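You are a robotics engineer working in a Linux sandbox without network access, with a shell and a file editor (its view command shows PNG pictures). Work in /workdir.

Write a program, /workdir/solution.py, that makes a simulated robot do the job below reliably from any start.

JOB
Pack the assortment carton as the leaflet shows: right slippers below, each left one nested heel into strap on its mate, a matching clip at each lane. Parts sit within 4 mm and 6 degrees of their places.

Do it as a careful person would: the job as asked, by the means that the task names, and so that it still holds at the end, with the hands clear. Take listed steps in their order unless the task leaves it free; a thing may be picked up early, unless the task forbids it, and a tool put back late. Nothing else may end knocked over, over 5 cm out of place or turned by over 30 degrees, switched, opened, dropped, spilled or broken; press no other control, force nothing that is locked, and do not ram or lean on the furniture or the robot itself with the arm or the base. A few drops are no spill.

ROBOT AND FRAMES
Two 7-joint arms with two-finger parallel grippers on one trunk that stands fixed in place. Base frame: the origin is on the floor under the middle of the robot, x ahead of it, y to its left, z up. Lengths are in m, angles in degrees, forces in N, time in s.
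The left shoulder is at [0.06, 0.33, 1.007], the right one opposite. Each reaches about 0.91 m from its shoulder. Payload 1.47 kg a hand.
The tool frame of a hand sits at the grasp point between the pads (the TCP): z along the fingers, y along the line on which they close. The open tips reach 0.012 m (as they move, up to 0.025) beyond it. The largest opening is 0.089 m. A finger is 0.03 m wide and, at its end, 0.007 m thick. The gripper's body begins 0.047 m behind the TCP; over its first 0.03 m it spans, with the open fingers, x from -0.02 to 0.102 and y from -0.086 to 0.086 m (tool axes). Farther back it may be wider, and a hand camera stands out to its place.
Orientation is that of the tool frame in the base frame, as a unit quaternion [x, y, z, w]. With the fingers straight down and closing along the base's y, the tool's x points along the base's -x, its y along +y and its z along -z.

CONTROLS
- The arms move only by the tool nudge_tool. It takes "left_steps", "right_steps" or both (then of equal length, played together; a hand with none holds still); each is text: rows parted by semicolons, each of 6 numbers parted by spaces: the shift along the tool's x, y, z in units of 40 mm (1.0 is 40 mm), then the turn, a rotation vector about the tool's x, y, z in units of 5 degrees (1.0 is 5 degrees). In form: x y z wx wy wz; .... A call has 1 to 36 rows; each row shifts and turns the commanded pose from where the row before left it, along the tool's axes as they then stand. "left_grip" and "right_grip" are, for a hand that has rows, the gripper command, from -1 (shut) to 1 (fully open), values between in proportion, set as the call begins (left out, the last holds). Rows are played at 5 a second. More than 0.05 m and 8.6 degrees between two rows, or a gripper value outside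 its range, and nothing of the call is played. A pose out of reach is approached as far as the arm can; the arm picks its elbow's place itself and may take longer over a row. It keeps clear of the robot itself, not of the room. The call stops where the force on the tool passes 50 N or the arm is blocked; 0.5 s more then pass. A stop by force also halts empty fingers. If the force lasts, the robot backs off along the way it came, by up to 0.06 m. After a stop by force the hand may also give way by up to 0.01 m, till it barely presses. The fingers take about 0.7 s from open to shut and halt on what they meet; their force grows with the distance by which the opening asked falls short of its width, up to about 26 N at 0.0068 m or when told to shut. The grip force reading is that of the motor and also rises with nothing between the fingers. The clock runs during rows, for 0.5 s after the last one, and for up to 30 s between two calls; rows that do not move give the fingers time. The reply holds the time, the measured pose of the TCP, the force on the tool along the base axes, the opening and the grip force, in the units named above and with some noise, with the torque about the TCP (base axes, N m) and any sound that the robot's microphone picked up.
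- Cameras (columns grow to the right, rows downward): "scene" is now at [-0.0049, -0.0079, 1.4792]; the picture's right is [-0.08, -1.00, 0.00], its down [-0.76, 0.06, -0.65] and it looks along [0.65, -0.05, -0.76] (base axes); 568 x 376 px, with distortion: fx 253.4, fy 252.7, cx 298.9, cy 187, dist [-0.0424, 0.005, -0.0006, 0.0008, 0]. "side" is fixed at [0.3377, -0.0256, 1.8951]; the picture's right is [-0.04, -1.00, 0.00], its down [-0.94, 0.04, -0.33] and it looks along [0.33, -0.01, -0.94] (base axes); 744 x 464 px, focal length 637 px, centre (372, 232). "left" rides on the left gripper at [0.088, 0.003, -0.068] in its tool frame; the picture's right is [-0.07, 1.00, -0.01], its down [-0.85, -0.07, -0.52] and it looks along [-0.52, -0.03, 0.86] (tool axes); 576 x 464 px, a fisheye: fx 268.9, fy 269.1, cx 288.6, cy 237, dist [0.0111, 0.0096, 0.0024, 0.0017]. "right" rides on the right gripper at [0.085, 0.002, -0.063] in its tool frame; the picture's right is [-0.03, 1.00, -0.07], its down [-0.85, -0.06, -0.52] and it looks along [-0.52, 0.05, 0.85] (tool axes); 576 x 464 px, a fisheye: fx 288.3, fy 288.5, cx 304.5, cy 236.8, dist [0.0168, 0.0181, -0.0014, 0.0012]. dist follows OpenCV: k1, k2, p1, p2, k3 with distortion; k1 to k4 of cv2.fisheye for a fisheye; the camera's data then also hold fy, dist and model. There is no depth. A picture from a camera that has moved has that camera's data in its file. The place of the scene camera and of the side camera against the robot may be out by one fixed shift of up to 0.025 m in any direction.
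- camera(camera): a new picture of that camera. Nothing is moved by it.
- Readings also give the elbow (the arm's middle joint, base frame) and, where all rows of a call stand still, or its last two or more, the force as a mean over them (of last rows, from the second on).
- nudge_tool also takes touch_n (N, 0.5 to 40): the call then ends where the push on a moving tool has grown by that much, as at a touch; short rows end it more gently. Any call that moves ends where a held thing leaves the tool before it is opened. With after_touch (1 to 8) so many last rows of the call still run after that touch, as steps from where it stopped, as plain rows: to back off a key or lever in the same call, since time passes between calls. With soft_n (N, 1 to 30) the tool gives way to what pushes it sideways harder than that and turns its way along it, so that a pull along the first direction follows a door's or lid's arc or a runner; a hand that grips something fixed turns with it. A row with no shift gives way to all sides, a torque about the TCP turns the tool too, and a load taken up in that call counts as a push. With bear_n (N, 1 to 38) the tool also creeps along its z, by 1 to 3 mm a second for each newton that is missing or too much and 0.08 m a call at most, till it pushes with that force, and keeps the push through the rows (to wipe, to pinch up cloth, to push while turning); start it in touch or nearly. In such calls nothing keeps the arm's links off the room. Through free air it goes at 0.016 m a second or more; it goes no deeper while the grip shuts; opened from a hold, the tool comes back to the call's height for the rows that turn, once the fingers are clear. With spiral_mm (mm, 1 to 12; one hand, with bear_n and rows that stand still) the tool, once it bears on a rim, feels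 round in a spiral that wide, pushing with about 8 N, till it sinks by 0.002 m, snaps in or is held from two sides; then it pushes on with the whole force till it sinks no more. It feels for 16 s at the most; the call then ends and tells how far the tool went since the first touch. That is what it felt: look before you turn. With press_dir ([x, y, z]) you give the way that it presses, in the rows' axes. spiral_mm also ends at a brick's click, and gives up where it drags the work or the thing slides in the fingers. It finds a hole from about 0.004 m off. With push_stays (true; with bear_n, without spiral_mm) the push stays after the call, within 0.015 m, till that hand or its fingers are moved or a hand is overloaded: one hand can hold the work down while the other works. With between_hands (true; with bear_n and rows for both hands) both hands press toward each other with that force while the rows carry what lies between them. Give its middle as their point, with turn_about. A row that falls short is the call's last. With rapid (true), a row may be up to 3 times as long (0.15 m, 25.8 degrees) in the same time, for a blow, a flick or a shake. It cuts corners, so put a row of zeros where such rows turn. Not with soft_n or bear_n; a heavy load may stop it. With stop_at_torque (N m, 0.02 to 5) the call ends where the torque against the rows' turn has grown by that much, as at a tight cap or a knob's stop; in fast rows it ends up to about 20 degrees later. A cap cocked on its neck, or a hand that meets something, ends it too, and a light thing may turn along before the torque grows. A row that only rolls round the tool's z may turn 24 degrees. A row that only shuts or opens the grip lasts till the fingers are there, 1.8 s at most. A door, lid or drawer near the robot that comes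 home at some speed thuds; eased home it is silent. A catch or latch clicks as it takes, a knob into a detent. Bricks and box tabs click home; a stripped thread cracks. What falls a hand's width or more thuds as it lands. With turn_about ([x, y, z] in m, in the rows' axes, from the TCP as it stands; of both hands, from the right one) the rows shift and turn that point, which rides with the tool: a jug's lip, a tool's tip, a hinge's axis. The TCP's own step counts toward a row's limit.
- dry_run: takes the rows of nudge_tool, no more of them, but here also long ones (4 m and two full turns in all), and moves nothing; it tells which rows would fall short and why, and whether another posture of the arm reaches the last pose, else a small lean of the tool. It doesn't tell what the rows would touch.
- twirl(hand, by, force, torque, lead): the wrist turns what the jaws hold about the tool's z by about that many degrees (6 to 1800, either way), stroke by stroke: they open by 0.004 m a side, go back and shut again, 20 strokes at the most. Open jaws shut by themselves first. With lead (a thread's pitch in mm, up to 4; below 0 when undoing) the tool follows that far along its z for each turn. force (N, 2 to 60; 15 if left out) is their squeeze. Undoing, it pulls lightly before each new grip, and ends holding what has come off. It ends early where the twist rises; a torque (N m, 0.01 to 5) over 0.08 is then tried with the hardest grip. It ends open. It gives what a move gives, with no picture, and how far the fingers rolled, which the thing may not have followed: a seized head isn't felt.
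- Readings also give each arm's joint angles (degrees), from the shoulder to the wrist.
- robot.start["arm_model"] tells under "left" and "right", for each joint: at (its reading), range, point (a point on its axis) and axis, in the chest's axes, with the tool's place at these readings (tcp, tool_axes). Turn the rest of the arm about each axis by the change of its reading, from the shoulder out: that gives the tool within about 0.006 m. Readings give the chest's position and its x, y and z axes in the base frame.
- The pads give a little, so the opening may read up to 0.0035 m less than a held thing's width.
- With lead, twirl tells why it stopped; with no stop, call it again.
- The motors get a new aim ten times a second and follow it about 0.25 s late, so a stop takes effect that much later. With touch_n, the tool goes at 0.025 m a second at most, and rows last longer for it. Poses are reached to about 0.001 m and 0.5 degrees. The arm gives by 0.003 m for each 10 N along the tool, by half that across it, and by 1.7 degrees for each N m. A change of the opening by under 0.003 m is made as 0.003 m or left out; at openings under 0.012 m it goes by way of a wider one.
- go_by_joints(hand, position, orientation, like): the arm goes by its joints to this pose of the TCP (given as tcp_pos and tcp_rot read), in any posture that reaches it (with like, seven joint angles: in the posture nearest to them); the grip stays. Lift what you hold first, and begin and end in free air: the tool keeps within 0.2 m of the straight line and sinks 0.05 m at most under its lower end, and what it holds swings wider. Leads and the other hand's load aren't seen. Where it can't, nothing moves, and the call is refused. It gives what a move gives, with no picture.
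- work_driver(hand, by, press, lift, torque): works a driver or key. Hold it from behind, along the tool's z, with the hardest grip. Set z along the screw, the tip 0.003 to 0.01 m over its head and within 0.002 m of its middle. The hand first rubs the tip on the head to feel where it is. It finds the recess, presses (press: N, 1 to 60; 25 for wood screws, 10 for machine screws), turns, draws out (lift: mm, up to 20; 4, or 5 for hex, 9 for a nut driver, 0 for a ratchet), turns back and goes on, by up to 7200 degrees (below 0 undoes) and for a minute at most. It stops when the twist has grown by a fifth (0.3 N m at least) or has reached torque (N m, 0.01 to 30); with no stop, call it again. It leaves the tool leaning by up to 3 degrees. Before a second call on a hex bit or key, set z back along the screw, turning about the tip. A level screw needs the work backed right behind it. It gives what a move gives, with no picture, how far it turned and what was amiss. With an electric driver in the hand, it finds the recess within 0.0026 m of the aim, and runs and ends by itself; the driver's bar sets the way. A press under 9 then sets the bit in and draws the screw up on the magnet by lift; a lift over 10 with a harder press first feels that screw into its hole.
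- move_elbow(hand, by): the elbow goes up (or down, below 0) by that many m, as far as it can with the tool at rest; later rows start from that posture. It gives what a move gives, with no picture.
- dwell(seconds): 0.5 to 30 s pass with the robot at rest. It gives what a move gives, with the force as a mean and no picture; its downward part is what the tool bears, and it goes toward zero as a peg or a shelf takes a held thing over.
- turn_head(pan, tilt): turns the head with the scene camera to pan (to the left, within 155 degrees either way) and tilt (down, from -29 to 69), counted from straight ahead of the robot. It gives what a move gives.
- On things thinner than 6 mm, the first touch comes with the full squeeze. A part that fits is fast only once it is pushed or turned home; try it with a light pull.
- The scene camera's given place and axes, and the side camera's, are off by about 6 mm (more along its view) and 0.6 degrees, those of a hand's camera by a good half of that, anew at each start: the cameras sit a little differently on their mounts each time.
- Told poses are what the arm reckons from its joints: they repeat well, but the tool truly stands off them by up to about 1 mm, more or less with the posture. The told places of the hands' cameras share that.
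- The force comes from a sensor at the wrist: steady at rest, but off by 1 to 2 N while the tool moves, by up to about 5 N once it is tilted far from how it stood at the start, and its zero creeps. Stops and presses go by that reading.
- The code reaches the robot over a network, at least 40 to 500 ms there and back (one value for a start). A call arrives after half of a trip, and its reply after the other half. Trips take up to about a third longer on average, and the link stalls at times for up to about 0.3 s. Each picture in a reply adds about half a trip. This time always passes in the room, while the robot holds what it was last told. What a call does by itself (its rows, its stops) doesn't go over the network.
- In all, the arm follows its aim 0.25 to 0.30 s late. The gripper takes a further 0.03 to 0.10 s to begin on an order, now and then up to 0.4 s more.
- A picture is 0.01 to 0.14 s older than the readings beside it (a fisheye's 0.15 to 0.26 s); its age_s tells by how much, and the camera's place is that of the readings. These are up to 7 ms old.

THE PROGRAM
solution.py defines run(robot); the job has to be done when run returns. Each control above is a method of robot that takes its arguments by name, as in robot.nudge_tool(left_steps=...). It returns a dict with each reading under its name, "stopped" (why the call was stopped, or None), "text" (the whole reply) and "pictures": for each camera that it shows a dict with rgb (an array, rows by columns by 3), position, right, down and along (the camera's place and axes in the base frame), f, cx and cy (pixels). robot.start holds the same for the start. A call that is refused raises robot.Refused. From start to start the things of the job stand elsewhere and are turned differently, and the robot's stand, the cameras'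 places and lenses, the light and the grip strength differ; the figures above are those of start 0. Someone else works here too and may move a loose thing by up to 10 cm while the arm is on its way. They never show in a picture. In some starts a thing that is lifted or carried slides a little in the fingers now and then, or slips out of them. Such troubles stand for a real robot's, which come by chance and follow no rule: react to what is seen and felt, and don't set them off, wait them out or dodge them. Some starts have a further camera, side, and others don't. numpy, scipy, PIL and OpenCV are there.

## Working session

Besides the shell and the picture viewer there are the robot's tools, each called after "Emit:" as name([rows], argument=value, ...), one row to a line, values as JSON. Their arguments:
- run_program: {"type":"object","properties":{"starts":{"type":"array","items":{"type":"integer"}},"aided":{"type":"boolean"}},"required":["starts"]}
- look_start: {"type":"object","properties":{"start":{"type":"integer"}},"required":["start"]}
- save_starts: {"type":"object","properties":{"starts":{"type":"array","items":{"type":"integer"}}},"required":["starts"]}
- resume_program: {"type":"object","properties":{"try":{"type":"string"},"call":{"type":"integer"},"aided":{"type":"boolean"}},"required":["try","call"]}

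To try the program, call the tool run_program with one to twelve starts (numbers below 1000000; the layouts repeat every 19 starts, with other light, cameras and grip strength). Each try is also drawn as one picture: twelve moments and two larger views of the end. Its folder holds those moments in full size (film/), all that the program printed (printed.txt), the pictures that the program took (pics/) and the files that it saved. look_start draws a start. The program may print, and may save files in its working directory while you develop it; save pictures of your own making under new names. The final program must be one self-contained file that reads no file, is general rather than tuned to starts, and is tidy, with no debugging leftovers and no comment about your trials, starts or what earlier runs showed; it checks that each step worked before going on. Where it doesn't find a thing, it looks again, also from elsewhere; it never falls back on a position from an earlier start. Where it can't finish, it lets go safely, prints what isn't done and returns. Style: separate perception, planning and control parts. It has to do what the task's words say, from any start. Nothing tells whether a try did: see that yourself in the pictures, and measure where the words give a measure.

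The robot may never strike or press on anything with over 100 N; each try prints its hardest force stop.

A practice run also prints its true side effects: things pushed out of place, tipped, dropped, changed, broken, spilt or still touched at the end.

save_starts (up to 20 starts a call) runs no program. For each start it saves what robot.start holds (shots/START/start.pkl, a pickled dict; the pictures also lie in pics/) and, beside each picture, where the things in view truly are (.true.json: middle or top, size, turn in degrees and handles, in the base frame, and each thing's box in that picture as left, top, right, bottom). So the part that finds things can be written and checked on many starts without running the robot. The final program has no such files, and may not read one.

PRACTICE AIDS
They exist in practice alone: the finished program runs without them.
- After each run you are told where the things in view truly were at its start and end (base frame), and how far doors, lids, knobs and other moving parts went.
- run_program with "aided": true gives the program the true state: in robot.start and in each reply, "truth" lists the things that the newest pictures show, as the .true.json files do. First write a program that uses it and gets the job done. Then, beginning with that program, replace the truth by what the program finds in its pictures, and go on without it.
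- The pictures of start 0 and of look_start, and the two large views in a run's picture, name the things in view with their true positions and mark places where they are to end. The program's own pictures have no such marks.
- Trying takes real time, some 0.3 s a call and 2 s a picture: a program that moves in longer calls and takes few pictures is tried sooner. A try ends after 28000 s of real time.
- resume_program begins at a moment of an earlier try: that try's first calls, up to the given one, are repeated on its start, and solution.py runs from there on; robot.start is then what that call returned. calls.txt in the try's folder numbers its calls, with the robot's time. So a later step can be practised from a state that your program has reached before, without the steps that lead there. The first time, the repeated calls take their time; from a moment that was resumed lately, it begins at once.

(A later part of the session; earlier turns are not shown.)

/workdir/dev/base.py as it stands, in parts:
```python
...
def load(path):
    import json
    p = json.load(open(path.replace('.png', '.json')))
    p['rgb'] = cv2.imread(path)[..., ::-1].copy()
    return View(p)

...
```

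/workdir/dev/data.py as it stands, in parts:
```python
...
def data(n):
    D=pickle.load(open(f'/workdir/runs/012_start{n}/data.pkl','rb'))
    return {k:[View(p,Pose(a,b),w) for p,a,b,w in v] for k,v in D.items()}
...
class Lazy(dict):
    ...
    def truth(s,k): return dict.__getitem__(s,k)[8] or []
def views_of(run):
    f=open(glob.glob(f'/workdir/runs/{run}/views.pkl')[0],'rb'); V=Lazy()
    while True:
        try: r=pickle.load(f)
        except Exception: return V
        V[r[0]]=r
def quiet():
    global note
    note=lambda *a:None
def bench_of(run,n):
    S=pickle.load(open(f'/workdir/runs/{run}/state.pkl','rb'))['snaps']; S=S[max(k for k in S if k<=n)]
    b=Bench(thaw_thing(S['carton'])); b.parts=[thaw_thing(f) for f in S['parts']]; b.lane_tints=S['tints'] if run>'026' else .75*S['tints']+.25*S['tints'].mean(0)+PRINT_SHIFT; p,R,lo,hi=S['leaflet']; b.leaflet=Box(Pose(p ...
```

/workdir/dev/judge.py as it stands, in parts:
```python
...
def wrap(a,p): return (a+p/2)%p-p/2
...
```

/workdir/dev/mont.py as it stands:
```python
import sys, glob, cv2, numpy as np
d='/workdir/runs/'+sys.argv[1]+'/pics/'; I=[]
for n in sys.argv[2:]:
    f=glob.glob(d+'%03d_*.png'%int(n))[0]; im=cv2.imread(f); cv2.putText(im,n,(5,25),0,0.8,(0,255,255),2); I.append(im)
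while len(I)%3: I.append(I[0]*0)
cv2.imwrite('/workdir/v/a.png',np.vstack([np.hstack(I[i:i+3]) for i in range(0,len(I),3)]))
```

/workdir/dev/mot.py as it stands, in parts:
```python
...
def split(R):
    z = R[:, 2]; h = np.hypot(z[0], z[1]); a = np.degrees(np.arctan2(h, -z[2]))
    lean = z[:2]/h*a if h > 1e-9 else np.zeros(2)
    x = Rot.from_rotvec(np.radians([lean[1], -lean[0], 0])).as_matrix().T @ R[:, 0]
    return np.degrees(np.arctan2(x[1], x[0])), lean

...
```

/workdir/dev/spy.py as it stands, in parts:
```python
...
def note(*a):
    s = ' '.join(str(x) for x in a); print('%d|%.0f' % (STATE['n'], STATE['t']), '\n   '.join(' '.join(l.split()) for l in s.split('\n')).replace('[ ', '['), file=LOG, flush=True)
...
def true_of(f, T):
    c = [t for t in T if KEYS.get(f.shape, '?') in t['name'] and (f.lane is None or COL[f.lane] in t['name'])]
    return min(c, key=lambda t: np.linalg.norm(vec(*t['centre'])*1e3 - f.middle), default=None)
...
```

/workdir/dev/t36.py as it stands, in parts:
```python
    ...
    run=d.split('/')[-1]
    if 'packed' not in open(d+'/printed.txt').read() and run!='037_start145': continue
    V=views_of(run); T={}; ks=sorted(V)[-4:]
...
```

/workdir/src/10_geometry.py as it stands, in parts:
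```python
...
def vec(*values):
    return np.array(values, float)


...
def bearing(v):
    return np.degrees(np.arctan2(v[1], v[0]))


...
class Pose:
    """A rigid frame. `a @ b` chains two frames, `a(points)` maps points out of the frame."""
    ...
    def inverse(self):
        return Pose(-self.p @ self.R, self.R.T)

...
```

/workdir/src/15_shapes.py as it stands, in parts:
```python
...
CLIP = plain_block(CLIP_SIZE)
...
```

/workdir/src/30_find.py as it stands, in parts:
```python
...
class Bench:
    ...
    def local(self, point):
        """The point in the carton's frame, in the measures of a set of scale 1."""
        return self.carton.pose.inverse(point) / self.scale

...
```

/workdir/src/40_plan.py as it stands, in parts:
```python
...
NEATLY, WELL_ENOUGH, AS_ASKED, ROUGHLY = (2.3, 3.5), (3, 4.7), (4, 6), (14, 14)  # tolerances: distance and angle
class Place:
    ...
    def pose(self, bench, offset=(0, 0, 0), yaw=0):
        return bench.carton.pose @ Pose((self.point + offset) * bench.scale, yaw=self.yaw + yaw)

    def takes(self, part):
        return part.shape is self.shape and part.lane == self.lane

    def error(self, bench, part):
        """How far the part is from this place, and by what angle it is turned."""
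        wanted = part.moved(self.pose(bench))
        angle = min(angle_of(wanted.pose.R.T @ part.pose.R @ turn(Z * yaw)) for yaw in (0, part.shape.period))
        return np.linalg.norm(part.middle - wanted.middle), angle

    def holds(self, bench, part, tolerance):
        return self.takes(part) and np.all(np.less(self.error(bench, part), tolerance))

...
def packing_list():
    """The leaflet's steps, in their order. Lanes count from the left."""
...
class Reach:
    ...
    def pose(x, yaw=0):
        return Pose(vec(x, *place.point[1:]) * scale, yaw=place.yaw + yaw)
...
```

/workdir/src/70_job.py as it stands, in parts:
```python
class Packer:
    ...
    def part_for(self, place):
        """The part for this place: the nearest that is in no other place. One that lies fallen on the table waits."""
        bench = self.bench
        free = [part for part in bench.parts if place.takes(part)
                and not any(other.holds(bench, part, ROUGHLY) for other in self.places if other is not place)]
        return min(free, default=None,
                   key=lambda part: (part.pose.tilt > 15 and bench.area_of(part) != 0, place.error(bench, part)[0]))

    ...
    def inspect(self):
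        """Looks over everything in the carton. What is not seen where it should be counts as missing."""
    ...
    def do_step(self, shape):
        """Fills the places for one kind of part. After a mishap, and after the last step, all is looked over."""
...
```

```bash
cd /workdir; sed -n '/^class Bench/,$p' src/30_find.py
```

```text
class Bench:
    """What is known of the carton, the leaflet and the parts."""

    def __init__(self, carton):
        self.carton, self.scale, self.table = carton, carton.scale, carton.pose.p[2]
        self.parts, self.leaflet, self.lane_tints = [], None, None
        self.missing = []  # parts that have to be found anew, each where it was last known to be
        self.spots = []    # where the table has borne parts
        self.blocked = []  # poses at which a hand has failed
        x, y, _ = CARTON_SIZE / 2
        self.fixtures = [carton.box(*np.sort(vec(inner, (x + 15, y + 15, 14)) * (i, j, 1), axis=0))
                         for inner in ((x - 28, y, 0), (x, y - 28, 0))
                         for i, j in itertools.product((-1, 1), repeat=2)]  # the corner brackets; later the rack too

    def boxes(self, *but):
        return [box for thing in [self.carton] + self.parts if thing not in but for box in thing.boxes()]

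    def walls(self, *but):
        """The boxes of all that is made of card."""
        return self.boxes(*but, *(part for part in self.parts if not part.shape.lit))

    def local(self, point):
        """The point in the carton's frame, in the measures of a set of scale 1."""
        return self.carton.pose.inverse(point) / self.scale

    def area_of(self, thing):
        """0 in the carton, 1 to its left, -1 to its right."""
        where = self.local(thing.pose.p)[:2]
        return 0 if np.all(abs(where) < CARTON_SIZE[:2] / 2 + 4) else int(np.sign(where[1]))

    def on_table(self, point):
        """Whether the table is known to go on under this point."""
        return np.linalg.norm((self.spots - point)[:, :2], axis=1).min() < 100 and self.local(point)[0] > -165

    def take_leaflet(self, views):
        """Takes the lanes' colours from the leaflet, if two views agree on them. Things are paler than their print."""
        reads = [(view.pose.p,) + read for view, read in zip(views, map(read_leaflet, views)) if read]
        for (eye_a, tints_a, rays_a), (eye_b, tints_b, rays_b) in itertools.combinations(reads, 2):
            if abs(tints_a - tints_b).max() < 0.08:
                printed = (tints_a + tints_b) / 2
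                self.lane_tints = 0.75 * printed + 0.25 * printed.mean(0) + PRINT_SHIFT
                self.leaflet = leaflet_box(np.array([eye_a, eye_b]), np.array([rays_a, rays_b]))
                return True
        return False

    def colour_misses(self, thing, views, screens):
        """How far the thing's tint is from that of each lane."""
        tint = tint_of(thing, views, screens)
        return np.ones(4) if tint is None else np.linalg.norm(self.lane_tints - tint, axis=1)

    def of_other_colour(self, part, views):
        misses = self.colour_misses(part, views, self.boxes(part))
        return misses[part.lane] > misses.min() + 0.12

    def sorted_out(self, misses):
        """Of things with these misses in colour, the likeliest ones that make up a set, each given its lane."""
        kept = []
        for shape, count in ((END_PIECE, 2), (DIVIDER, 3), (RIGHT_SLIPPER, 4), (LEFT_SLIPPER, 4), (CLIP, 4)):
            things = [thing for thing in misses if thing.shape is shape]
            gains = np.array([(thing.match + (not self.area_of(thing)) - 5 * misses[thing] ** 2)
                              * likely_lanes(misses[thing]) for thing in things]).reshape(-1, 4)[:, :count]
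            for index, lane in zip(*linear_sum_assignment(gains, maximize=True)):
                if gains[index, lane] > 0:
                    things[index].lane = None if shape.lit else int(lane)
                    kept.append(things[index])
        return kept

    def take_stock(self, views, area, low, high):
        """Replaces what is known of the parts in an area beside the carton by what the views show."""
        found = {part: vec(*(part.lane not in (None, lane) for lane in range(4)))
                 for part in self.parts if self.area_of(part) != area}
        for shapes, floors, tries in (((END_PIECE,), [0], 4), ((DIVIDER,), [0, RACK_FLOOR], 5), (SLIPPERS, [0], 8),
                                      ((CLIP,), [0], 10)):
            others = [self.carton, *found]
            screens = [box for thing in others for box in thing.boxes()]
            floors = self.table + self.scale * vec(*floors)
            for thing in find_things(shapes, views, low, high, floors, self.scale, others, tries):
                misses = np.zeros(4) if thing.shape.lit else self.colour_misses(thing, views, screens)
                beside = abs(self.local(thing.pose.p)[1]) > CARTON_SIZE[1] / 2 + 4 or not thing.shape.lit
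                if (self.area_of(thing) == area and beside and thing.match > SEEN and any(likely_lanes(misses))
                        and not self.in_fixture(thing)):
                    thing.match = (thing.match + match_of(thing, views)) / 2  # what is mostly hidden counts less
                    found[thing] = misses
        self.parts = self.sorted_out(found)
        for part in self.parts:
            if self.area_of(part) == area:
                self.spots += [np.r_[point[:2], self.table] for point in part.spine[10::20]]
                if part.shape is DIVIDER and part.lowest > self.table + RACK_FLOOR / 2:
                    self.fixtures.append(part.box((-85, -13.5, -RACK_FLOOR), (85, 13.5, 15)))

    def track_carton(self, views, radius=0):
        """Follows the carton, which has some play between its brackets, with all that is in it."""
        inside = [thing for thing in self.parts if self.area_of(thing) == 0]
        carton = refit(self.carton, views, self.boxes(self.carton), radius)
        note('carton', '%.2f' % carton.match, carton.pose.p - self.carton.pose.p, '%.2f' % (carton.pose.yaw - self.carton.pose.yaw))  #dev
        if carton.match > SEEN and np.linalg.norm(carton.pose.p - self.carton.pose.p) < 2 * radius + 3:
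            for thing in inside:
                thing.pose = carton.pose @ self.carton.pose.inverse @ thing.pose
            self.carton.pose = carton.pose

    def in_register(self, view):
        """The view, put right by where it shows the carton, since an arm's error differs with its posture."""
        carton, views = fit(self.carton, [view], CAMERA_ONLY, self.boxes(self.carton), (7, 5, 4, 3, 2, 2))
        return views[0] if carton.match > SURE else view

    def track(self, part, views, radius=3):
        """Follows a part that should be about where it was. Returns whether it was found there."""
        screens, thin = self.boxes(part), part.shape is DIVIDER
        found = refit(part, views, screens, 0 if thin and not self.area_of(part) else radius)
        if thin and self.area_of(part):
            found = slid_into_place(found, views, screens)
        if len(views) > 1 and not thin:
            found = unlevelled(found, views, screens)
        note('track', name(part), '%.2f' % found.match, (found.middle - part.middle) @ part.pose.R, 't%.0f' % found.pose.tilt, versus(found, *views[::-1]))  #dev
        if found.match < self.least_match(found):
            return False
        part.pose, part.match = found.pose, found.match
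        return True

    def review(self, fallen, views):
        """Follows the parts on the table that a fallen part may have struck."""
        for part in self.parts[:]:
            if self.area_of(part) and part.box().distance(fallen.spine).min() < 60 and not self.track(part, views):
                self.mislay(part)

    def least_match(self, thing):
        """In the carton, card shows only faintly, and much looks like a clip."""
        return SEEN if self.area_of(thing) or thing.shape in SLIPPERS else FAINT if thing.shape.lit else SURE

    def in_fixture(self, thing):
        """Whether what looks like a clip is a part of a bracket or of the rack."""
        core = 0.4 * thing.middle + 0.6 * thing.pose(corners(thing.shape.size) * self.scale)
        return thing.shape is CLIP and any(box.distance(core).min() < -1 for box in self.fixtures)

    def has_room(self, thing):
        """Whether the thing would be above the table and in front of the leaflet, and is none of the known things."""
        spine, solids = thing.spine, self.carton.boxes() + [part.boxes()[0] for part in self.parts]
        behind_leaflet = self.leaflet.hides(self.carton.at(0, 0, 300), thing.middle, 8)
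        return (spine[:, 2].min() > self.table - 5 and not behind_leaflet
                and all(box.distance(spine).min() > 1 for box in solids) and not self.in_fixture(thing)
                and all(part.box().distance(spine).max() > 5 for part in self.parts if part.shape is thing.shape))

    def candidates(self, guess, views, radius):
        """Where a missing part may be, in any pose, within the radius of the place that is guessed."""
        shape, spot = guess.shape, guess.middle
        alike = [thing for thing in [self.carton] + self.parts if thing.lane == guess.lane]
        singled = [view.singling_out(0 if shape.lit else self.lane_tints[guess.lane], alike) for view in views]
        found = find_in_any_pose(shape, self.scale, singled, spot, self.table) + [refit(guess, views, self.boxes(), 3)]
        if shape not in SLIPPERS:
            floors = self.table + self.scale * vec(0, RACK_FLOOR if shape.lit else CLIP_SEAT)
            found += find_things((shape,), views, spot[:2] - 130, spot[:2] + 130, floors, self.scale,
                                 alike * shape.lit, 4)
        for thing in found:
            thing.lane = guess.lane
            if shape is END_PIECE and thing.pose.tilt > 15 and thing.pose.R[:, 0] @ guess.pose.R[:, 0] < 0:
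                thing.pose = thing.rolled_over(Y).pose  # it looks alike end for end, but a fall doesn't turn it so
            if shape is DIVIDER and thing.pose.tilt > 90:
                thing.pose = thing.rolled_over(X).pose
        note('cands', name(guess), *['\n %.2f %s t%.0f%s %s' % (t.match, self.local(t.middle).round(), t.pose.tilt, ' X'[not self.has_room(t)], versus(t, *views)) for t in distinct(found, 3)])  #dev
        return ranked(thing for thing in found if thing.match > FAINT and self.has_room(thing)
                      and np.linalg.norm((thing.middle - spot)[:2]) < radius)

    def settled(self, thing, views):
        """The thing fitted freely, or flat on what bears it if it is nearly so."""
        thing, _ = fit(thing, views, ANY_POSE, self.boxes(), (4, 3, 2, 2))
        up = max(thing.pose.R.T[2:] if thing.shape in SLIPPERS else np.r_[thing.pose.R.T, -thing.pose.R.T], key=Z.dot)
        level = thing.moved(thing.pose.turned(np.degrees(np.cross(up, Z)), thing.middle))
        floors = [0, RACK_FLOOR * (thing.shape is DIVIDER)] if self.area_of(thing) else [FLOOR]
        floors += [CLIP_SEAT] * (thing.shape is CLIP)
        miss = min(self.scale * vec(*floors) + self.table - level.lowest, key=abs)
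        if arccos(up[2]) > 5 or abs(miss) > 3.5:
            return thing
        level, _ = fit(level.moved(level.pose.shifted(Z * miss)), views, ON_LEVEL, self.boxes())
        return level if level.match > thing.match - 0.12 else thing

    def confirmed(self, thing, views):
        """The thing as it is seen to lie, or None if it doesn't stand this closer test."""
        screens = self.boxes()
        thing = self.settled(thing, views)
        if thing.shape is CLIP or thing.shape is END_PIECE and thing.pose.tilt > 15:
            evidence = (slot_evidence if thing.shape is CLIP else groove_evidence)(thing, views, screens)
            if evidence < 0 and self.has_room(thing.rolled_over(X)):
                thing = self.settled(thing.rolled_over(X), views)
        elif thing.shape in SLIPPERS:
            mate = Thing(SLIPPERS[thing.shape is RIGHT_SLIPPER], thing.pose, self.scale)
            if self.settled(mate, views).match > thing.match + 0.05:
                return None
        note('confirm', name(thing), '%.2f' % thing.match, self.local(thing.middle).round(), thing.pose.R[2].round(2), 'y%.0f' % thing.pose.yaw, versus(thing, *views), thing.shape.lit or (100 * self.colour_misses(thing, views, screens)).round())  #dev
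        coloured = thing.shape.lit or likely_lanes(self.colour_misses(thing, views, screens))[thing.lane]
        return thing if coloured and thing.match > (SURE if thing.shape is CLIP else self.least_match(thing)) else None

    def mislay(self, part):
        if part in self.parts:
            self.parts.remove(part)
            self.missing.append(part)
```

```bash
cd /workdir; cat src/25_fit.py src/60_arm.py
```

```text
def freedom(shift=(0, 0, 0), turns=(0, 0, 0), percent=0, mount_shift=0, mount_turn=0):
    """The spreads of what a fit may change. The last is the blur that widens light faces."""
    return np.r_[shift, turns, percent, [mount_shift] * 3, [mount_turn] * 3, 0.2]


ON_LEVEL = freedom((20, 20, 0.1), (0, 0, 10))
ANY_POSE = freedom((20, 20, 10), (10, 10, 10))
SAGGING = freedom((1, 1, 1), (3, 0, 1))
ANY_SIZE = freedom((20, 20, 20), (0, 0, 10), 5)
WITH_MOUNT = freedom((20, 20, 20), (0, 0, 10), 5, 4, 0.6)
MOUNT_AND_OFFSET = freedom((3, 3, 0), mount_shift=4, mount_turn=0.6)
CAMERA_ONLY = freedom(mount_shift=3, mount_turn=0.6)


def nearest_edges(view, points, directions, lit, reach):
    """Looks across each projected edge point for the best edge within `reach` pixels.

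    Returns the normals in the picture, the edges' offsets along them and the edges' strengths (0 to 1).
    """
    pixels = view.project(points)
    along = unit(view.project(points + directions) - pixels)
    normals = along[:, ::-1] * (1, -1)
    offsets = np.arange(-reach - 1, reach + 1.1, 0.5)
    lines = pixels[:, None] + offsets[:, None] * normals[:, None]
    colours = sample(view.image, np.stack([lines + k * along[:, None] for k in (-1, 0, 1)]), cv2.INTER_CUBIC).mean(0)
    change = colours[:, 2:] - colours[:, :-2]
    hue_change = change - change.mean(-1, keepdims=True)
    slope = np.where(lit[:, None], change @ vec(1.6, 0.6, -0.8), np.linalg.norm(change + 1.5 * hue_change, axis=-1))
    slope /= 1 + colours.mean((1, 2))[:, None] / 100
    before, here, after, offsets = slope[:, :-2], slope[:, 1:-1], slope[:, 2:], offsets[2:-2]
    peaks = np.where((here > before) & (here >= after), np.maximum(here, 0), 0)
    peaks *= sample(view.weight, lines[:, 2:-2])[..., 0] ** 2
    best = np.arange(len(points)), np.argmax(peaks * np.exp(-0.7 * (offsets / reach) ** 2), axis=1)
    fraction = (before[best] - after[best]) / np.minimum(before[best] - 2 * here[best] + after[best], -1e-6)
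    return normals, offsets[best[1]] + 0.25 * np.clip(fraction, -1, 1), peaks[best] ** 2 / (peaks[best] ** 2 + 16)


def edge_evidence(thing, view, screens, reach):
    points, directions, lit = thing.edges(view.pose.p)
    seen = view.shows(points, screens)
    if seen.sum() < 5:
        return None
    return (points[seen], lit[seen]) + nearest_edges(view, points[seen], directions[seen], lit[seen], reach)


def match_of(thing, views, screens=()):
    """The share of the thing's visible edges that the pictures confirm."""
    votes = [np.zeros(10)]
    for view in views:
        evidence = edge_evidence(thing, view, screens, 3)
        if evidence:
            points, _, _, offsets, strengths = evidence
            tolerance = np.hypot(0.6, 0.5 * view.focal[0] / np.linalg.norm(points - view.pose.p, axis=1))
            votes.append(strengths * np.exp(-0.5 * (offsets / tolerance) ** 2))
    return np.concatenate(votes).mean()


def fit(thing, views, spread, screens=(), reaches=(6, 4, 3, 2, 2), axes=np.eye(3)):
    """Moves the thing along and about the axes until its edges lie on those of the pictures.

    Returns the thing and the views; these have changed if the spread lets the camera's mount change.
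    """
    free = np.flatnonzero(spread)
    total = np.zeros(len(free))
    thing, views = copy.copy(thing), [copy.copy(view) for view in views]
    for reach in reaches:
        rows, errors, weights = [], [], []
        pivot = thing.middle
        for view in views:
            evidence = edge_evidence(thing, view, screens, reach)
            if not evidence:
                continue
            points, lit, normals, offsets, strengths = evidence
            gain = ((view.project(points + 0.1 * np.eye(3)[:, None]) - view.project(points)) * normals).sum(-1).T * 10
            rows.append(np.c_[gain @ axes, np.radians(np.cross(points - pivot, gain)) @ axes,
                              ((points - pivot) * gain).sum(1) / 100, -gain @ view.pose.R,
                              -np.radians(np.cross(points - view.pose.p, gain)) @ view.pose.R, lit][:, free])
            errors.append(offsets)
            weights.append(strengths)
        if not rows:
            break
        rows, errors, weights = np.concatenate(rows), np.concatenate(errors), np.concatenate(weights)
        step = np.zeros(len(free))
        for width in reach * vec(0.8, 0.5, 0.3, 0.2, 0.2):
            weighted = rows.T * weights / (1 + ((errors - rows @ step) / width) ** 2) ** 2
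            step = np.linalg.solve(weighted @ rows + np.diag(spread[free] ** -2.0),
                                   weighted @ errors - total / spread[free] ** 2)
        total[:-1] += step[:-1]
        change = np.zeros(len(spread))
        change[free] = step
        thing.pose = thing.pose.shifted((thing.pose.p - pivot) * change[6] / 100)
        thing.pose = thing.pose.turned(axes @ change[3:6], pivot).shifted(axes @ change[:3])
        thing.scale *= 1 + change[6] / 100
        for view in views:
            view.pose = view.pose @ Pose(change[7:10], turn(change[10:13]))
    thing.match = match_of(thing, views, screens)
    return thing, views


def stencil(cells, directions, size, lit=False):
    """Two grids that, laid over two layers of a chart, tell how well it shows edges at these cells."""
    dx, dy = unit(directions[:, :2]).T
    near = np.floor(cells[:, :2]).astype(int) + np.array(list(itertools.product((0, 1), repeat=2)))[:, None]
    shares = (1 - abs(near - cells[:, :2])).prod(-1) / len(cells)
    index = (near % size @ (size, 1)).ravel()
    return np.float32([np.bincount(index, (shares * weights).ravel(), size ** 2).reshape(size, size)
                       for weights in ((-dy, dx) if lit else (dy ** 2 - dx ** 2, -2 * dx * dy))])


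class Chart:
    """A level grid over a stretch of the table, on which the pictures' edges are laid over each other."""

    def __init__(self, views, low, high, height, cell):
        self.low, self.cell, self.height = vec(*low), cell, height
        x, y = np.meshgrid(*(np.arange(a, b, cell) for a, b in zip(low, high)), indexing='ij')
        points = np.stack([x, y, np.full_like(x, height)], -1)
        edges, count = 0, 0.3
        for view in views:
            seen = cv2.resize(view.shows(points[::4, ::4]).astype(np.float32), x.shape[::-1])[..., None] > 0.99
            pixels = view.project(points)
            picture = cv2.GaussianBlur(sample(view.image, pixels), (0, 0), 0.6)
            grey = picture.mean(-1, keepdims=True)
            gx, gy = np.gradient(picture + 1.5 * (picture - grey), axis=(0, 1)) / (1 + grey / 100)
            lines = np.dstack([(gx ** 2 - gy ** 2).sum(-1), 2 * (gx * gy).sum(-1)])
            lines /= (gx ** 2 + gy ** 2).sum(-1, keepdims=True) + 80
            light = np.dstack([gx[..., 0], gy[..., 0]])
            light /= np.sqrt((light ** 2).sum(-1, keepdims=True) + 30)
            edges = edges + seen * sample(view.weight, pixels) * np.dstack([lines, light])
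            count = count + seen
        self.edges = (edges / count).astype(np.float32)

    def search(self, shape, scale, count, blur, yaws=None):
        """The places where the shape's plan fits best."""
        points, directions = shape.plan
        radius = np.linalg.norm(points[:, :2], axis=1).max() * scale
        if yaws is None:
            yaws = np.arange(0, shape.period, min(10, np.degrees(1.6 * max(blur, self.cell) / radius)))
        layers = cv2.split(cv2.GaussianBlur(self.edges, (0, 0), blur / self.cell))[2 * shape.lit:][:2]
        half = int(radius / self.cell) + 2
        best, best_yaw = np.full(layers[0].shape, -1, np.float32), np.zeros(layers[0].shape)
        for yaw in yaws:
            R = turn(Z * yaw)
            kernels = stencil(points @ R.T * scale / self.cell + half, directions @ R.T, 2 * half + 1, shape.lit)
            score = sum(cv2.filter2D(layer, -1, kernel, borderType=cv2.BORDER_CONSTANT)
                        for layer, kernel in zip(layers, kernels))
            best_yaw[score > best] = yaw
            best = np.maximum(best, score)
        peaks = np.argwhere((best == cv2.dilate(best, np.ones((7, 7)))) & (best > 0.05))
        peaks = peaks[np.argsort(-best[tuple(peaks.T)])[:count]]
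        return [Thing(shape, Pose(np.r_[self.low + peak * self.cell, self.height - points[0, 2] * scale],
                                  yaw=best_yaw[tuple(peak)]), scale, best[tuple(peak)]) for peak in peaks]


def ranked(things):
    return sorted(things, key=lambda thing: -thing.match)


def best_of(things):
    return ranked(things)[0]


def find_carton(views):
    """The carton, of unknown size and at an unknown height, and the error in the mount of the views' camera."""
    guesses = []
    for rim in np.arange(770, 845, 8):
        chart = Chart(views, (420, -380), (1000, 330), rim, 3.0)
        for scale in (0.94, 0.97, 1.0, 1.03, 1.06):
            guesses += chart.search(plain_block(CARTON_SIZE), scale, 2, 3.0, np.arange(-16, 17, 2))
    fits = []
    for guess in ranked(guesses)[:8]:
        carton, _ = fit(Thing(CARTON, guess.pose, guess.scale), views, ANY_SIZE, reaches=(6, 5))
        fits.append(fit(carton, views, WITH_MOUNT, reaches=(5, 4, 3, 3, 2, 2)))
    carton, views = max(fits, key=lambda found: found[0].match)
    return carton, views[0].told.inverse @ views[0].pose


def agreed_carton(sightings):
    """The mean of the cartons that sets of views show. A set counts less the more its views disagree."""
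    figures, weights = [], []
    for carton, views in sightings:
        rims = [fit(carton, [view], ON_LEVEL, reaches=(3, 2, 2))[0].pose(corners(CARTON_SIZE)) for view in views]
        figures.append(np.r_[carton.pose.p, carton.pose.yaw, carton.scale])
        weights.append(1 / (0.05 + np.var(rims, axis=0).sum(-1).mean()))
    *point, yaw, scale = np.average(figures, 0, weights)
    return Thing(CARTON, Pose(point, yaw=yaw), scale)


# ======================================================================================================
# Control
# ======================================================================================================


class Arm:
    """One arm with its gripper and its camera."""

    def __init__(self, robot, side):
        self.robot, self.side = robot, side
        self.sign = 1 if side == 'left' else -1
        self.reach = Reach(self.sign)
        self.rest = Pose((560, 520 * self.sign, 990), hand_rotation(20 * self.sign))
        self.offset, self.mount_error, self.cast = np.zeros(3), Pose(), np.zeros(2)
        self.load = self.held = self.grasp = self.taken_at = None  # `held` is the load's pose in the hand's frame
        self.wait(0.5)
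        self.mount = self.pose.inverse @ self._picture().told

    def _call(self, control, **arguments):
        """Works one of the robot's controls and takes its readings. Returns why it stopped short, or None."""
        try:
            reply = control(**arguments)
        except self.robot.Refused as refusal:
            raise Trouble(f'the robot refused a move: {refusal}') from refusal

        def reading(name):
            return np.array(reply[f'{self.side}_{name}'], float)
        self.pose = Pose(1000 * reading('tcp_pos') + self.offset, Rotation.from_quat(reading('tcp_rot')).as_matrix())
        self.opening, self.squeeze = 1000 * float(reading('grip_width')), float(reading('grasp_force'))
        self.joints = reading('joint angles')
        self.force = reading('contact_force'); heard(self, reply)  #dev
        return reply['stopped'] or ('it fell short' if 'out of reach' in reply['text'] else None)

    def _picture(self):
        return View(self.robot.camera(camera=self.side)['pictures'][self.side], self.pose, self.opening)

    def correct(self, offset, mount_error):
        """Takes in how far the hand and its camera stand off where they are told to be."""
        self.pose, self.offset, self.mount_error = self.pose.shifted(offset - self.offset), offset, mount_error

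    def wait(self, seconds):
        self._call(self.robot.dwell, seconds=seconds)

    def look(self):
        view = self._picture()
        view.told = view.told.shifted(self.offset)
        view.hand, view.cast = view.told @ self.mount.inverse, self.cast
        keep(self, view)  #dev
        return view.corrected(self.mount_error)

    @property
    def wound_up(self):
        return abs(self.joints[2]) > 50 or abs(self.joints[4]) > 80 or self.joints[5] < 0

    def viewpoint(self, target, distance, heading, lean):
        """The pose that aims the camera at the target; the hand leans out or in as far as the reach demands."""
        for extra in sorted(range(-39, 40, 3), key=abs):
            R = hand_rotation(heading, vec(*lean) + extra * self.reach.outward(target)[:2])
            pose = Pose(target - R @ self.mount((0, -0.1 * distance, distance)), R)
            if self.reach.slack(pose) > 15 and not self.reach.cramped(pose):
                break
        return self.reach.nearest(pose)

    def _path(self, poses, step, swing):
        """Poses along straight lines. The camera side never swings through the wrist's dead zone at the back."""
        path = []
        for start, end in zip((self.pose,) + poses, poses):
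            h0, h1 = (self.reach.azimuth(pose.p) + self.reach.twist(pose) for pose in (start, end))
            l0, l1 = (heading_and_lean(pose.R)[1] for pose in (start, end))
            count = int(np.ceil(max(np.linalg.norm(end.p - start.p) / step,
                                    (abs(h1 - h0) + np.linalg.norm(l1 - l0)) / swing, 1)))
            path += [Pose(start.p + t * (end.p - start.p), hand_rotation(h0 + t * (h1 - h0), l0 + t * (l1 - l0)))
                     for t in np.arange(1, count + 1) / count]
        return path

    def _play(self, path, grip=None, **options):
        """Plays the path. Returns why the robot stopped short, or None."""
        if grip is not None:
            options[f'{self.side}_grip'] = float(np.clip(2 * grip / WIDE - 1, -1, 1))
        while path:
            rows, start = [], self.pose
            for before, after in zip([start] + path, path[:36]):
                change = before.inverse @ after
                spin = Rotation.from_matrix(change.R).as_rotvec(degrees=True)
                rows.append(' '.join('%.5f' % value for value in np.r_[change.p / 40, spin / 5]))
            stopped = self._call(self.robot.nudge_tool, **{f'{self.side}_steps': '; '.join(rows)}, **options)
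            slid = stopped and 'left the tool' in stopped
            if slid or self.load and not self.holds(self.grasp):
                self.wait(0.5)
            if self.load:
                self.load.pose = (self.pose if slid or self.holds(self.grasp) else start) @ self.held
                if not self.holds(self.grasp):
                    self.load = None
                    raise Trouble('the part has slipped out of the fingers')
            if not stopped:
                path = path[36:]
            elif slid:
                gaps = [np.linalg.norm(pose.p - self.pose.p) + 3 * angle_of(pose.R.T @ self.pose.R) for pose in path]
                ahead = min(np.argmin(gaps[:36]) + 1, len(path) - 1)
                path = self._path((path[ahead],), 25, 7) + path[ahead + 1:]
            else:
                return stopped
        return None

    def go(self, *poses, step=35, swing=7, settle=0, grip=None):
        """Moves through free air."""
        path = self._path(poses, step, swing)
        stopped = self._play(path + path[-1:] * settle, grip)
        if stopped or np.linalg.norm(self.pose.p - poses[-1].p) > (4 if settle else 6): note('MISS', stopped, poses[-1].inverse(self.pose.p), self.joints.round())  #dev
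        if stopped:
            raise Trouble(f'the {self.side} hand did not get where it was sent')
        if settle and np.linalg.norm(self.pose.p - poses[-1].p) > 2:
            self.wait(0.5)

    def feel(self, pose, force, step=4):
        """Moves toward the pose until the hand meets this force twice at one spot. Returns how far it stayed short."""
        short = np.inf
        for _ in range(4):
            stopped = self._play(self._path((pose,), step, 3), touch_n=force)
            before, short = short, np.linalg.norm(pose.p - self.pose.p)
            if not stopped or before - short < 1.5:
                break
        if stopped or _ or short > 1.8: note('  felt', pose.inverse(self.pose.p), rv(pose.R.T @ self.pose.R), _, bool(stopped), 'F', self.force)  #dev
        return short

    def wipe(self, pose, force):
        """Moves toward the pose while it bears down with this force."""
        self._play([self.pose] * 3 + self._path((pose,), 4, 2), bear_n=force, press_dir=(-self.pose.R[2]).tolist(),
                   touch_n=force + 12)

    def grip(self, opening):
        """Opens or shuts the fingers until they are there or squeeze something."""
        for _ in range(3):
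            self._play([self.pose] * 5, opening)
            if abs(self.opening - opening) < 3.5 or self.opening > opening and self.squeeze > 5:
                break

    def holds(self, grasp):
        return 0.4 * grasp.width < self.opening < grasp.width + 3 and self.squeeze > 1.2

    def fly(self, pose, height, grip=None):
        """Goes to the pose, crossing the table no lower than the height, or higher if the load hangs far down."""
        way = [pose]
        if self.load:
            droop = max(step.p[2] - self.load.moved(step @ self.held).lowest
                        for step in [self.pose] + self._path((pose,), 100, 10))
            height += max(0, droop - 65)
        if np.linalg.norm((pose.p - self.pose.p)[:2]) > 12 or angle_of(pose.R.T @ self.pose.R) > 8:
            way = [self.reach.nearest(end.shifted(Z * (height - end.p[2])))
                   for end in (self.pose, pose) if end.p[2] < height - 1] + way
        self.go(*way, step=25 if self.load else 40, settle=3, grip=grip)

    def unwind(self, pose):
        """Goes to the pose in a plain posture, with the wrist far from its limits."""
        self._call(self.robot.go_by_joints, hand=self.side, position=(pose.p / 1000).tolist(),
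                   orientation=Rotation.from_matrix(pose.R).as_quat().tolist(),
                   like=[20 * self.sign, 15, 0, 100, 0, 65, 0])
        self.wait(0.5)
        note('unwound', pose.inverse(self.pose.p), self.joints.round())  #dev
```

```bash
cd /workdir/dev; cat > t41.py <<'E'
from data import *
quiet()
def frame(T,b):
    E=[t for t in T if 'piece' in t['name']]; D=[t for t in T if 'divider' in t['name']]
    if len(E)!=2 or len(D)!=3: return None
    c=np.mean([t['centre'] for t in E+D],0)*1e3; E.sort(key=lambda t:t['centre'][0])
    yaw=np.mean([bearing(np.subtract(E[1]['centre'],E[0]['centre']))]*3+[wrap(t['yaw'],90) for t in E+D])
    return Pose((c[0],c[1],E[0]['centre'][2]*1e3-27*b.scale),yaw=yaw)
R=[]; CF=[]
for d in sorted(sum((glob.glob('/workdir/runs/'+a) for a in sys.argv[1:]),[])):
    run=d.split('/')[-1]
    if 'packed' not in open(d+'/printed.txt').read(): continue
    V=views_of(run); S=pickle.load(open(d+'/state.pkl','rb'))['snaps']; ks=sorted(S); vs=sorted(V); PL=packing_list()
    Bs={k:bench_of(run,k) for k in ks}
    def state(k,lane,shape):
        b=Bs[k]; pl=[p for p in PL if p.shape is shape and p.lane==lane][0]; p=[p for p in b.parts if pl.takes(p)]
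        if not p or not pl.holds(b,p[0],ROUGHLY): return None
        p=p[0]; est=(*(b.local(p.pose.p)-pl.point)[:2],wrap(p.pose.yaw-pl.pose(b).yaw))
        for v in [v for v in vs if v<=k][::-1][:4]:
            T=V.truth(v); F=frame(T,b); t=true_of(p,T)
            if F and t:
                w=vec(31.4 if shape is RIGHT_SLIPPER else -31.4,(1.5-lane)*73.4,0)*b.scale
                return est+(*(F.inverse(vec(*t['centre'])*1e3)-w)[:2],wrap(t['yaw']-F.yaw+90,180))+tuple(b.carton.pose.inverse(F.p)[:2])
    for lane in range(4):
        kl=next((k for k in ks if state(k,lane,LEFT_SLIPPER)),None)
        if not kl: continue
        k0=ks[ks.index(kl)-1]
        r=[state(k0,lane,RIGHT_SLIPPER),state(kl,lane,RIGHT_SLIPPER),state(ks[-1],lane,RIGHT_SLIPPER),state(kl,lane,LEFT_SLIPPER),state(ks[-1],lane,LEFT_SLIPPER)]
        if all(r): R.append(r); CF.append((int(run[9:]),lane,Bs[kl].scale))
R=np.array(R); CF=np.array(CF); np.savez('t41.npz',R=R,CF=CF); print(len(R))
for i,n in enumerate(['R pushed','R nested','R final','L nested','L final']):
    r=R[:,i]; print(n,'est',r[:,:3].mean(0),r[:,:3].std(0),'true',r[:,3:6].mean(0),r[:,3:6].std(0),'t-e',(r[:,3:6]-r[:,:3]).mean(0),(r[:,3:6]-r[:,:3]).std(0),'frame',r[:,6:].mean(0),r[:,6:].std(0))
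c=R[:,1]-R[:,0]; print('change by nest est',c[:,:3].mean(0),c[:,:3].std(0),'true',c[:,3:6].mean(0),c[:,3:6].std(0))
for lane in range(4):
    m=CF[:,1]==lane; print(lane,'R final',R[m,2,:6].mean(0),R[m,2,:6].std(0),'L final',R[m,4,:6].mean(0),R[m,4,:6].std(0))
E
python t41.py '038*' '040*' '042*'; python - <<'E'
import pickle
f=open('/workdir/runs/042_start190/views.pkl','rb')
while True:
    try: r=pickle.load(f)
    except: break
print(r[8][:2])
E
```

```text
[{'name': 'slotted end piece', 'centre': [0.818, -0.052, 0.763], 'size': [0.29, 0.015, 0.046], 'yaw': -92.0, 'tilt': 0, 'foot_top_z': [0.74, 0.786]}, {'name': 'slotted end piece', 'centre': [0.559, -0.045, 0.763], 'size': [0.29, 0.015, 0.046], 'yaw': 88.0, 'tilt': 0, 'foot_top_z': [0.74, 0.786]}]Traceback (most recent call last):
  File "/workdir/dev/t41.py", line 1, in <module>
    from data import *
  File "/workdir/dev/data.py", line 2, in <module>
    from mont import mont
  File "/workdir/dev/mont.py", line 4, in <module>
    f=glob.glob(d+'%03d_*.png'%int(n))[0]; im=cv2.imread(f); cv2.putText(im,n,(5,25),0,0.8,(0,255,255),2); I.append(im)
                               ~~~^^^
ValueError: invalid literal for int() with base 10: '040*'
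```

```bash
cd /workdir/dev; mv mont.py pics.py; ls ../mont.py __pycache__ 2>&1; cat > mont.py <<'E'
import cv2, numpy as np
def mont(ims, cols, scale=1):
    h, w = max(i.shape[0] for i in ims), max(i.shape[1] for i in ims)
    I = [np.pad(i, ((0, h - i.shape[0]), (0, w - i.shape[1]), (0, 0))) for i in ims]
    while len(I) % cols: I.append(I[0] * 0)
    return cv2.resize(np.vstack([np.hstack(I[i:i + cols]) for i in range(0, len(I), cols)]), None, fx=scale, fy=scale, interpolation=cv2.INTER_AREA)
E
python t41.py '038*' '040*' '042*'
```

```text
ls: cannot access '../mont.py': No such file or directory
ls: cannot access '__pycache__': No such file or directory
104
R pushed est [-0.6  0.7 -0.1] [0.7 0.7 0.9] true [-0.5  0.7  0.1] [0.8 0.8 0.9] t-e [0.1 0.1 0.2] [0.5 0.6 0.4] frame [0.6 0.2] [0.6 0.7]
R nested est [ 0.2 -0.4  0.3] [1.3 1.  1.4] true [ 0.4 -0.5  0.7] [1.3 1.2 1.4] t-e [ 0.2 -0.1  0.4] [0.5 0.6 0.5] frame [0.6 0.2] [0.6 0.7]
R final est [ 0.1 -0.5  0.5] [1.1 1.1 1.3] true [ 0.3 -0.5  0.8] [1.2 1.2 1.3] t-e [0.2 0.  0.3] [0.5 0.6 0.5] frame [ 0.7 -0. ] [0.6 0.7]
L nested est [ 0.9  0.1 -0.3] [1.1 1.3 0.9] true [ 0.   0.  -0.6] [1.3 1.3 0.9] t-e [-0.8 -0.  -0.3] [0.5 0.5 0.4] frame [0.6 0.2] [0.6 0.7]
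L final est [ 0.5 -0.1 -0.4] [1.  0.9 0.8] true [-0.3 -0.1 -0.5] [1.  1.1 0.9] t-e [-0.8 -0.1 -0.2] [0.5 0.5 0.4] frame [ 0.7 -0. ] [0.6 0.7]
change by nest est [ 0.8 -1.   0.4] [1.  1.  0.9] true [ 0.8 -1.2  0.6] [1.1 1.1 1. ]
0 R final [-0.5 -0.3  0.9 -0.3 -0.1  1.2] [1.  1.  1.1 1.1 1.3 1.2] L final [ 0.5  0.2 -0.3 -0.4  0.4 -0.5] [0.9 0.7 0.8 0.9 0.9 1.1]
1 R final [ 0.2 -0.6  0.3  0.5 -0.6  0.6] [1.1 1.2 1.6 1.2 1.4 1.5] L final [ 0.4 -0.2 -0.2 -0.4 -0.3 -0.3] [1.1 0.7 0.7 1.1 0.8 0.8]
2 R final [ 0.3 -0.6  0.4  0.4 -0.5  0.8] [1.  1.1 1.1 1.  1.  1.1] L final [ 0.7 -0.2 -0.5 -0.1 -0.3 -0.5] [0.7 1.  0.9 0.9 1.1 1. ]
3 R final [ 0.3 -0.5  0.2  0.7 -0.6  0.5] [1.  1.  1.2 1.  1.1 1.2] L final [ 0.2 -0.1 -0.5 -0.4 -0.3 -0.8] [1.1 1.1 0.8 1.1 1.2 0.7]
```

```bash
cd /workdir; grep -c unnest runs/03[89]*/log.txt runs/04[02]*/log.txt | grep -v ':0'; cat > dev/ex11.py <<'E'
def test(P):
    P.due = P.places[:-4]
    for p in P.places: P.touch_ups[p] = 1
    P.inspect()
    for p in P.places:
        if P.part_for(p): note(p.name, np.round(p.error(P.bench, P.part_for(p)), 1))
    P.do_step(CLIP)
E
./resume runs/042_start190 636 dev/ex11.py
```

```text
runs/038_start162/log.txt:1
runs/040_start178/log.txt:1
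runs/040_start180/log.txt:2
runs/042_start182/log.txt:1
2416 solution.py
```

Emit:
resume_program(try="041_start190", call=548, aided=true)

```text
start 190: the program ran to its end; ended at 1254 s after 27 calls; force stops 0; side effects: none; picture: runs/043_start190/film.png
truly, at the start (base frame, m): slotted end piece middle [0.682, -0.245, 0.759], turned -1.0 degrees; slotted end piece middle [0.679, -0.291, 0.759], turned 3.0 degrees; card divider middle [0.717, 0.208, 0.77], turned 170.0 degrees; card divider middle [0.712, 0.182, 0.77], turned 170.0 degrees; card divider middle [0.707, 0.156, 0.77], turned 170.0 degrees; small pink right-foot slipper middle [0.841, 0.352, 0.759], turned 7.0 degrees; small pink left-foot slipper middle [0.743, 0.322, 0.759], turned 169.0 degrees; pink size clip middle [0.712, -0.343, 0.749], turned 15.0 degrees; small green right-foot slipper middle [0.831, -0.468, 0.759], turned 14.0 degrees; small green left-foot slipper middle [0.665, 0.34, 0.759], turned -1.0 degrees; green size clip middle [0.519, -0.34, 0.749], turned -4.0 degrees; small blue right-foot slipper middle [0.723, -0.505, 0.759], turned 178.0 degrees; small blue left-foot slipper middle [0.567, 0.353, 0.759], turned -17.0 degrees; blue size clip middle [0.767, -0.336, 0.749], turned 2.0 degrees; small white right-foot slipper middle [0.633, -0.444, 0.759], turned -12.0 degrees; small white left-foot slipper middle [0.538, -0.449, 0.759], turned -23.0 degrees
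truly, at the end (base frame, m): slotted end piece middle [0.818, -0.052, 0.763], turned -91.0 degrees; slotted end piece middle [0.559, -0.045, 0.763], turned 89.0 degrees; card divider middle [0.692, 0.025, 0.769], turned 178.0 degrees; card divider middle [0.69, -0.049, 0.769], turned 178.0 degrees; card divider middle [0.688, -0.122, 0.769], turned 178.0 degrees; small pink right-foot slipper middle [0.723, 0.06, 0.763], turned -87.0 degrees; small pink left-foot slipper middle [0.661, 0.062, 0.78], turned 88.0 degrees; pink size clip middle [0.553, 0.067, 0.801], turned 88.0 degrees; small green right-foot slipper middle [0.723, -0.015, 0.763], turned -90.0 degrees; small green left-foot slipper middle [0.659, -0.012, 0.78], turned 88.0 degrees; green size clip middle [0.551, -0.009, 0.801], turned 88.0 degrees; small blue right-foot slipper middle [0.721, -0.086, 0.763], turned -91.0 degrees; small blue left-foot slipper middle [0.656, -0.084, 0.78], turned 88.0 degrees; blue size clip middle [0.549, -0.082, 0.801], turned 88.0 degrees; small white right-foot slipper middle [0.719, -0.159, 0.763], turned -91.0 degrees; small white left-foot slipper middle [0.654, -0.159, 0.78], turned 88.0 degrees
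```

```bash
cd /workdir; ./seg 043_start190 0 2000 | grep -v -E "present|clip|divider|piece" | head -50; cat > dev/ex11.py <<'E'
def test(P):
    P.due = P.places[:-4]
    for p in P.places: P.touch_ups[p] = 1
    pl = P.places[6]; P.part_for(pl).pose = pl.pose(P.bench, (2, -2.5, 0), 1.5)
    P.do_step(CLIP)
E
./resume runs/042_start190 636 dev/ex11.py
```

```text
644|1209 track right-white 0.69 [-1.1 1 -0 ] t0 T[-0.5 -1 -0.1] y0.9 t0
644|1209 track left-white 0.79 [-0.7 2.3 0 ] t0 T[0.2 -1.8 -0.1] y0.4 t0
644|1209 track left-blue 0.75 [1.4 1.8 -0 ] t0 T[-0.4 -1.1 -0.1] y0.0 t0
644|1209 track right-blue 0.70 [-2.2 0.5 -0 ] t0 T[-0.4 -0.8 -0.1] y0.8 t0
649|1221 track left-pink 0.75 [-1.8 -0.8 -0 ] t0 T[0.6 -1.9 -0 ] y-0.4 t1
649|1221 track left-green 0.71 [-1.2 -0.1 -0 ] t0 T[-0.1 -1.5 -0 ] y-0.4 t0
649|1221 track right-pink 0.65 [1.2 1.5 -0 ] t0 T[-0.6 -0.1 -0 ] y0.9 t0
649|1221 track right-green 0.70 [2.1 2.4 0 ] t0 T[-0.3 -0.1 -0 ] y0.1 t0
649|1221 right slipper 1 [1.4 3.8]
649|1221 right slipper 2 [2.9 1.6]
649|1221 right slipper 3 [1.4 0.1]
649|1221 right slipper 4 [1.7 0.2]
649|1221 left slipper 1 [1.5 0 ]
649|1221 left slipper 2 [1.8 0.1]
649|1221 left slipper 3 [0.8 0.3]
649|1221 left slipper 4 [1.4 0.7]
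649|1221 == inspect
655|1234 track right-white 0.75 [-0.1 0 -0 ] t0 T[-0.5 -1.1 -0 ] y1.1 t0
655|1234 track left-white 0.79 [0.1 -0.1 0 ] t0 T[0.2 -1.6 -0.1] y0.3 t0
655|1234 track left-blue 0.76 [-0.1 -0 0 ] t0 T[-0.1 -1 -0 ] y0.2 t0
655|1234 track right-blue 0.70 [-0 0.1 -0 ] t0 T[-0.5 -1 -0 ] y0.7 t0
660|1246 track left-pink 0.75 [0.1 0 -0 ] t0 T[0.5 -1.5 -0.1] y-0.5 t1
660|1246 track left-green 0.71 [0.1 0.1 -0 ] t0 T[-0.3 -1.1 -0.1] y-0.3 t0
660|1246 track right-pink 0.69 [-0.1 -0.1 -0 ] t0 T[-0.5 -0.5 -0.1] y1.1 t0
660|1246 track right-green 0.67 [0 -0.1 0 ] t0 T[-0.3 -0.5 -0.1] y0.1 t0
663|1254 VERDICT OK 0.78 real 1047s
right-pink [-0.2 -0.7 -0.1] d0.7 a4.7
right-green [2.1 -2.2 -0.1] d3.0 a1.7
right-blue [2.2 0.2 -0.1] d2.2 a0.7
right-white [2.3 0.6 -0.1] d2.4 a0.7
left-pink [1.4 -0.5 -0.1] d1.5 a1.0
left-green [1.6 -1.1 -0.1] d2.0 a0.3
left-blue [0.7 0.3 -0.1] d0.8 a0.3
left-white [1 -1.3 -0.1] d1.7 a0.3
2414 solution.py
```

Emit:
resume_program(try="041_start190", call=558, aided=true)

```text
start 190: the program ran to its end; ended at 3031 s after 514 calls; force stops 0; side effects: none; picture: runs/044_start190/film.png
truly, at the start (base frame, m): slotted end piece middle [0.682, -0.245, 0.759], turned -1.0 degrees; slotted end piece middle [0.679, -0.291, 0.759], turned 3.0 degrees; card divider middle [0.717, 0.208, 0.77], turned 170.0 degrees; card divider middle [0.712, 0.182, 0.77], turned 170.0 degrees; card divider middle [0.707, 0.156, 0.77], turned 170.0 degrees; small pink right-foot slipper middle [0.841, 0.352, 0.759], turned 7.0 degrees; small pink left-foot slipper middle [0.743, 0.322, 0.759], turned 169.0 degrees; pink size clip middle [0.712, -0.343, 0.749], turned 15.0 degrees; small green right-foot slipper middle [0.831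, -0.468, 0.759], turned 14.0 degrees; small green left-foot slipper middle [0.665, 0.34, 0.759], turned -1.0 degrees; green size clip middle [0.519, -0.34, 0.749], turned -4.0 degrees; small blue right-foot slipper middle [0.723, -0.505, 0.759], turned 178.0 degrees; small blue left-foot slipper middle [0.567, 0.353, 0.759], turned -17.0 degrees; blue size clip middle [0.767, -0.336, 0.749], turned 2.0 degrees; small white right-foot slipper middle [0.633, -0.444, 0.759], turned -12.0 degrees; small white left-foot slipper middle [0.538, -0.449, 0.759], turned -23.0 degrees
truly, at the end (base frame, m): slotted end piece middle [0.814, -0.052, 0.763], turned -91.0 degrees; slotted end piece middle [0.555, -0.045, 0.763], turned 89.0 degrees; card divider middle [0.687, 0.024, 0.769], turned 179.0 degrees; card divider middle [0.685, -0.049, 0.769], turned 179.0 degrees; card divider middle [0.684, -0.122, 0.769], turned 179.0 degrees; small pink right-foot slipper middle [0.719, 0.059, 0.763], turned -87.0 degrees; small pink left-foot slipper middle [0.657, 0.061, 0.78], turned 88.0 degrees; pink size clip middle [0.549, 0.065, 0.801], turned 88.0 degrees; small green right-foot slipper middle [0.674, -0.016, 0.763], turned -86.0 degrees; small green left-foot slipper middle [0.633, -0.442, 0.759], turned -1.0 degrees; green size clip middle [0.547, -0.011, 0.801], turned 88.0 degrees; small blue right-foot slipper middle [0.717, -0.087, 0.763], turned -91.0 degrees; small blue left-foot slipper middle [0.652, -0.085, 0.78], turned 88.0 degrees; blue size clip middle [0.545, -0.083, 0.801], turned 88.0 degrees; small white right-foot slipper middle [0.716, -0.16, 0.763], turned -91.0 degrees; small white left-foot slipper middle [0.65, -0.16, 0.78], turned 88.0 degrees
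```

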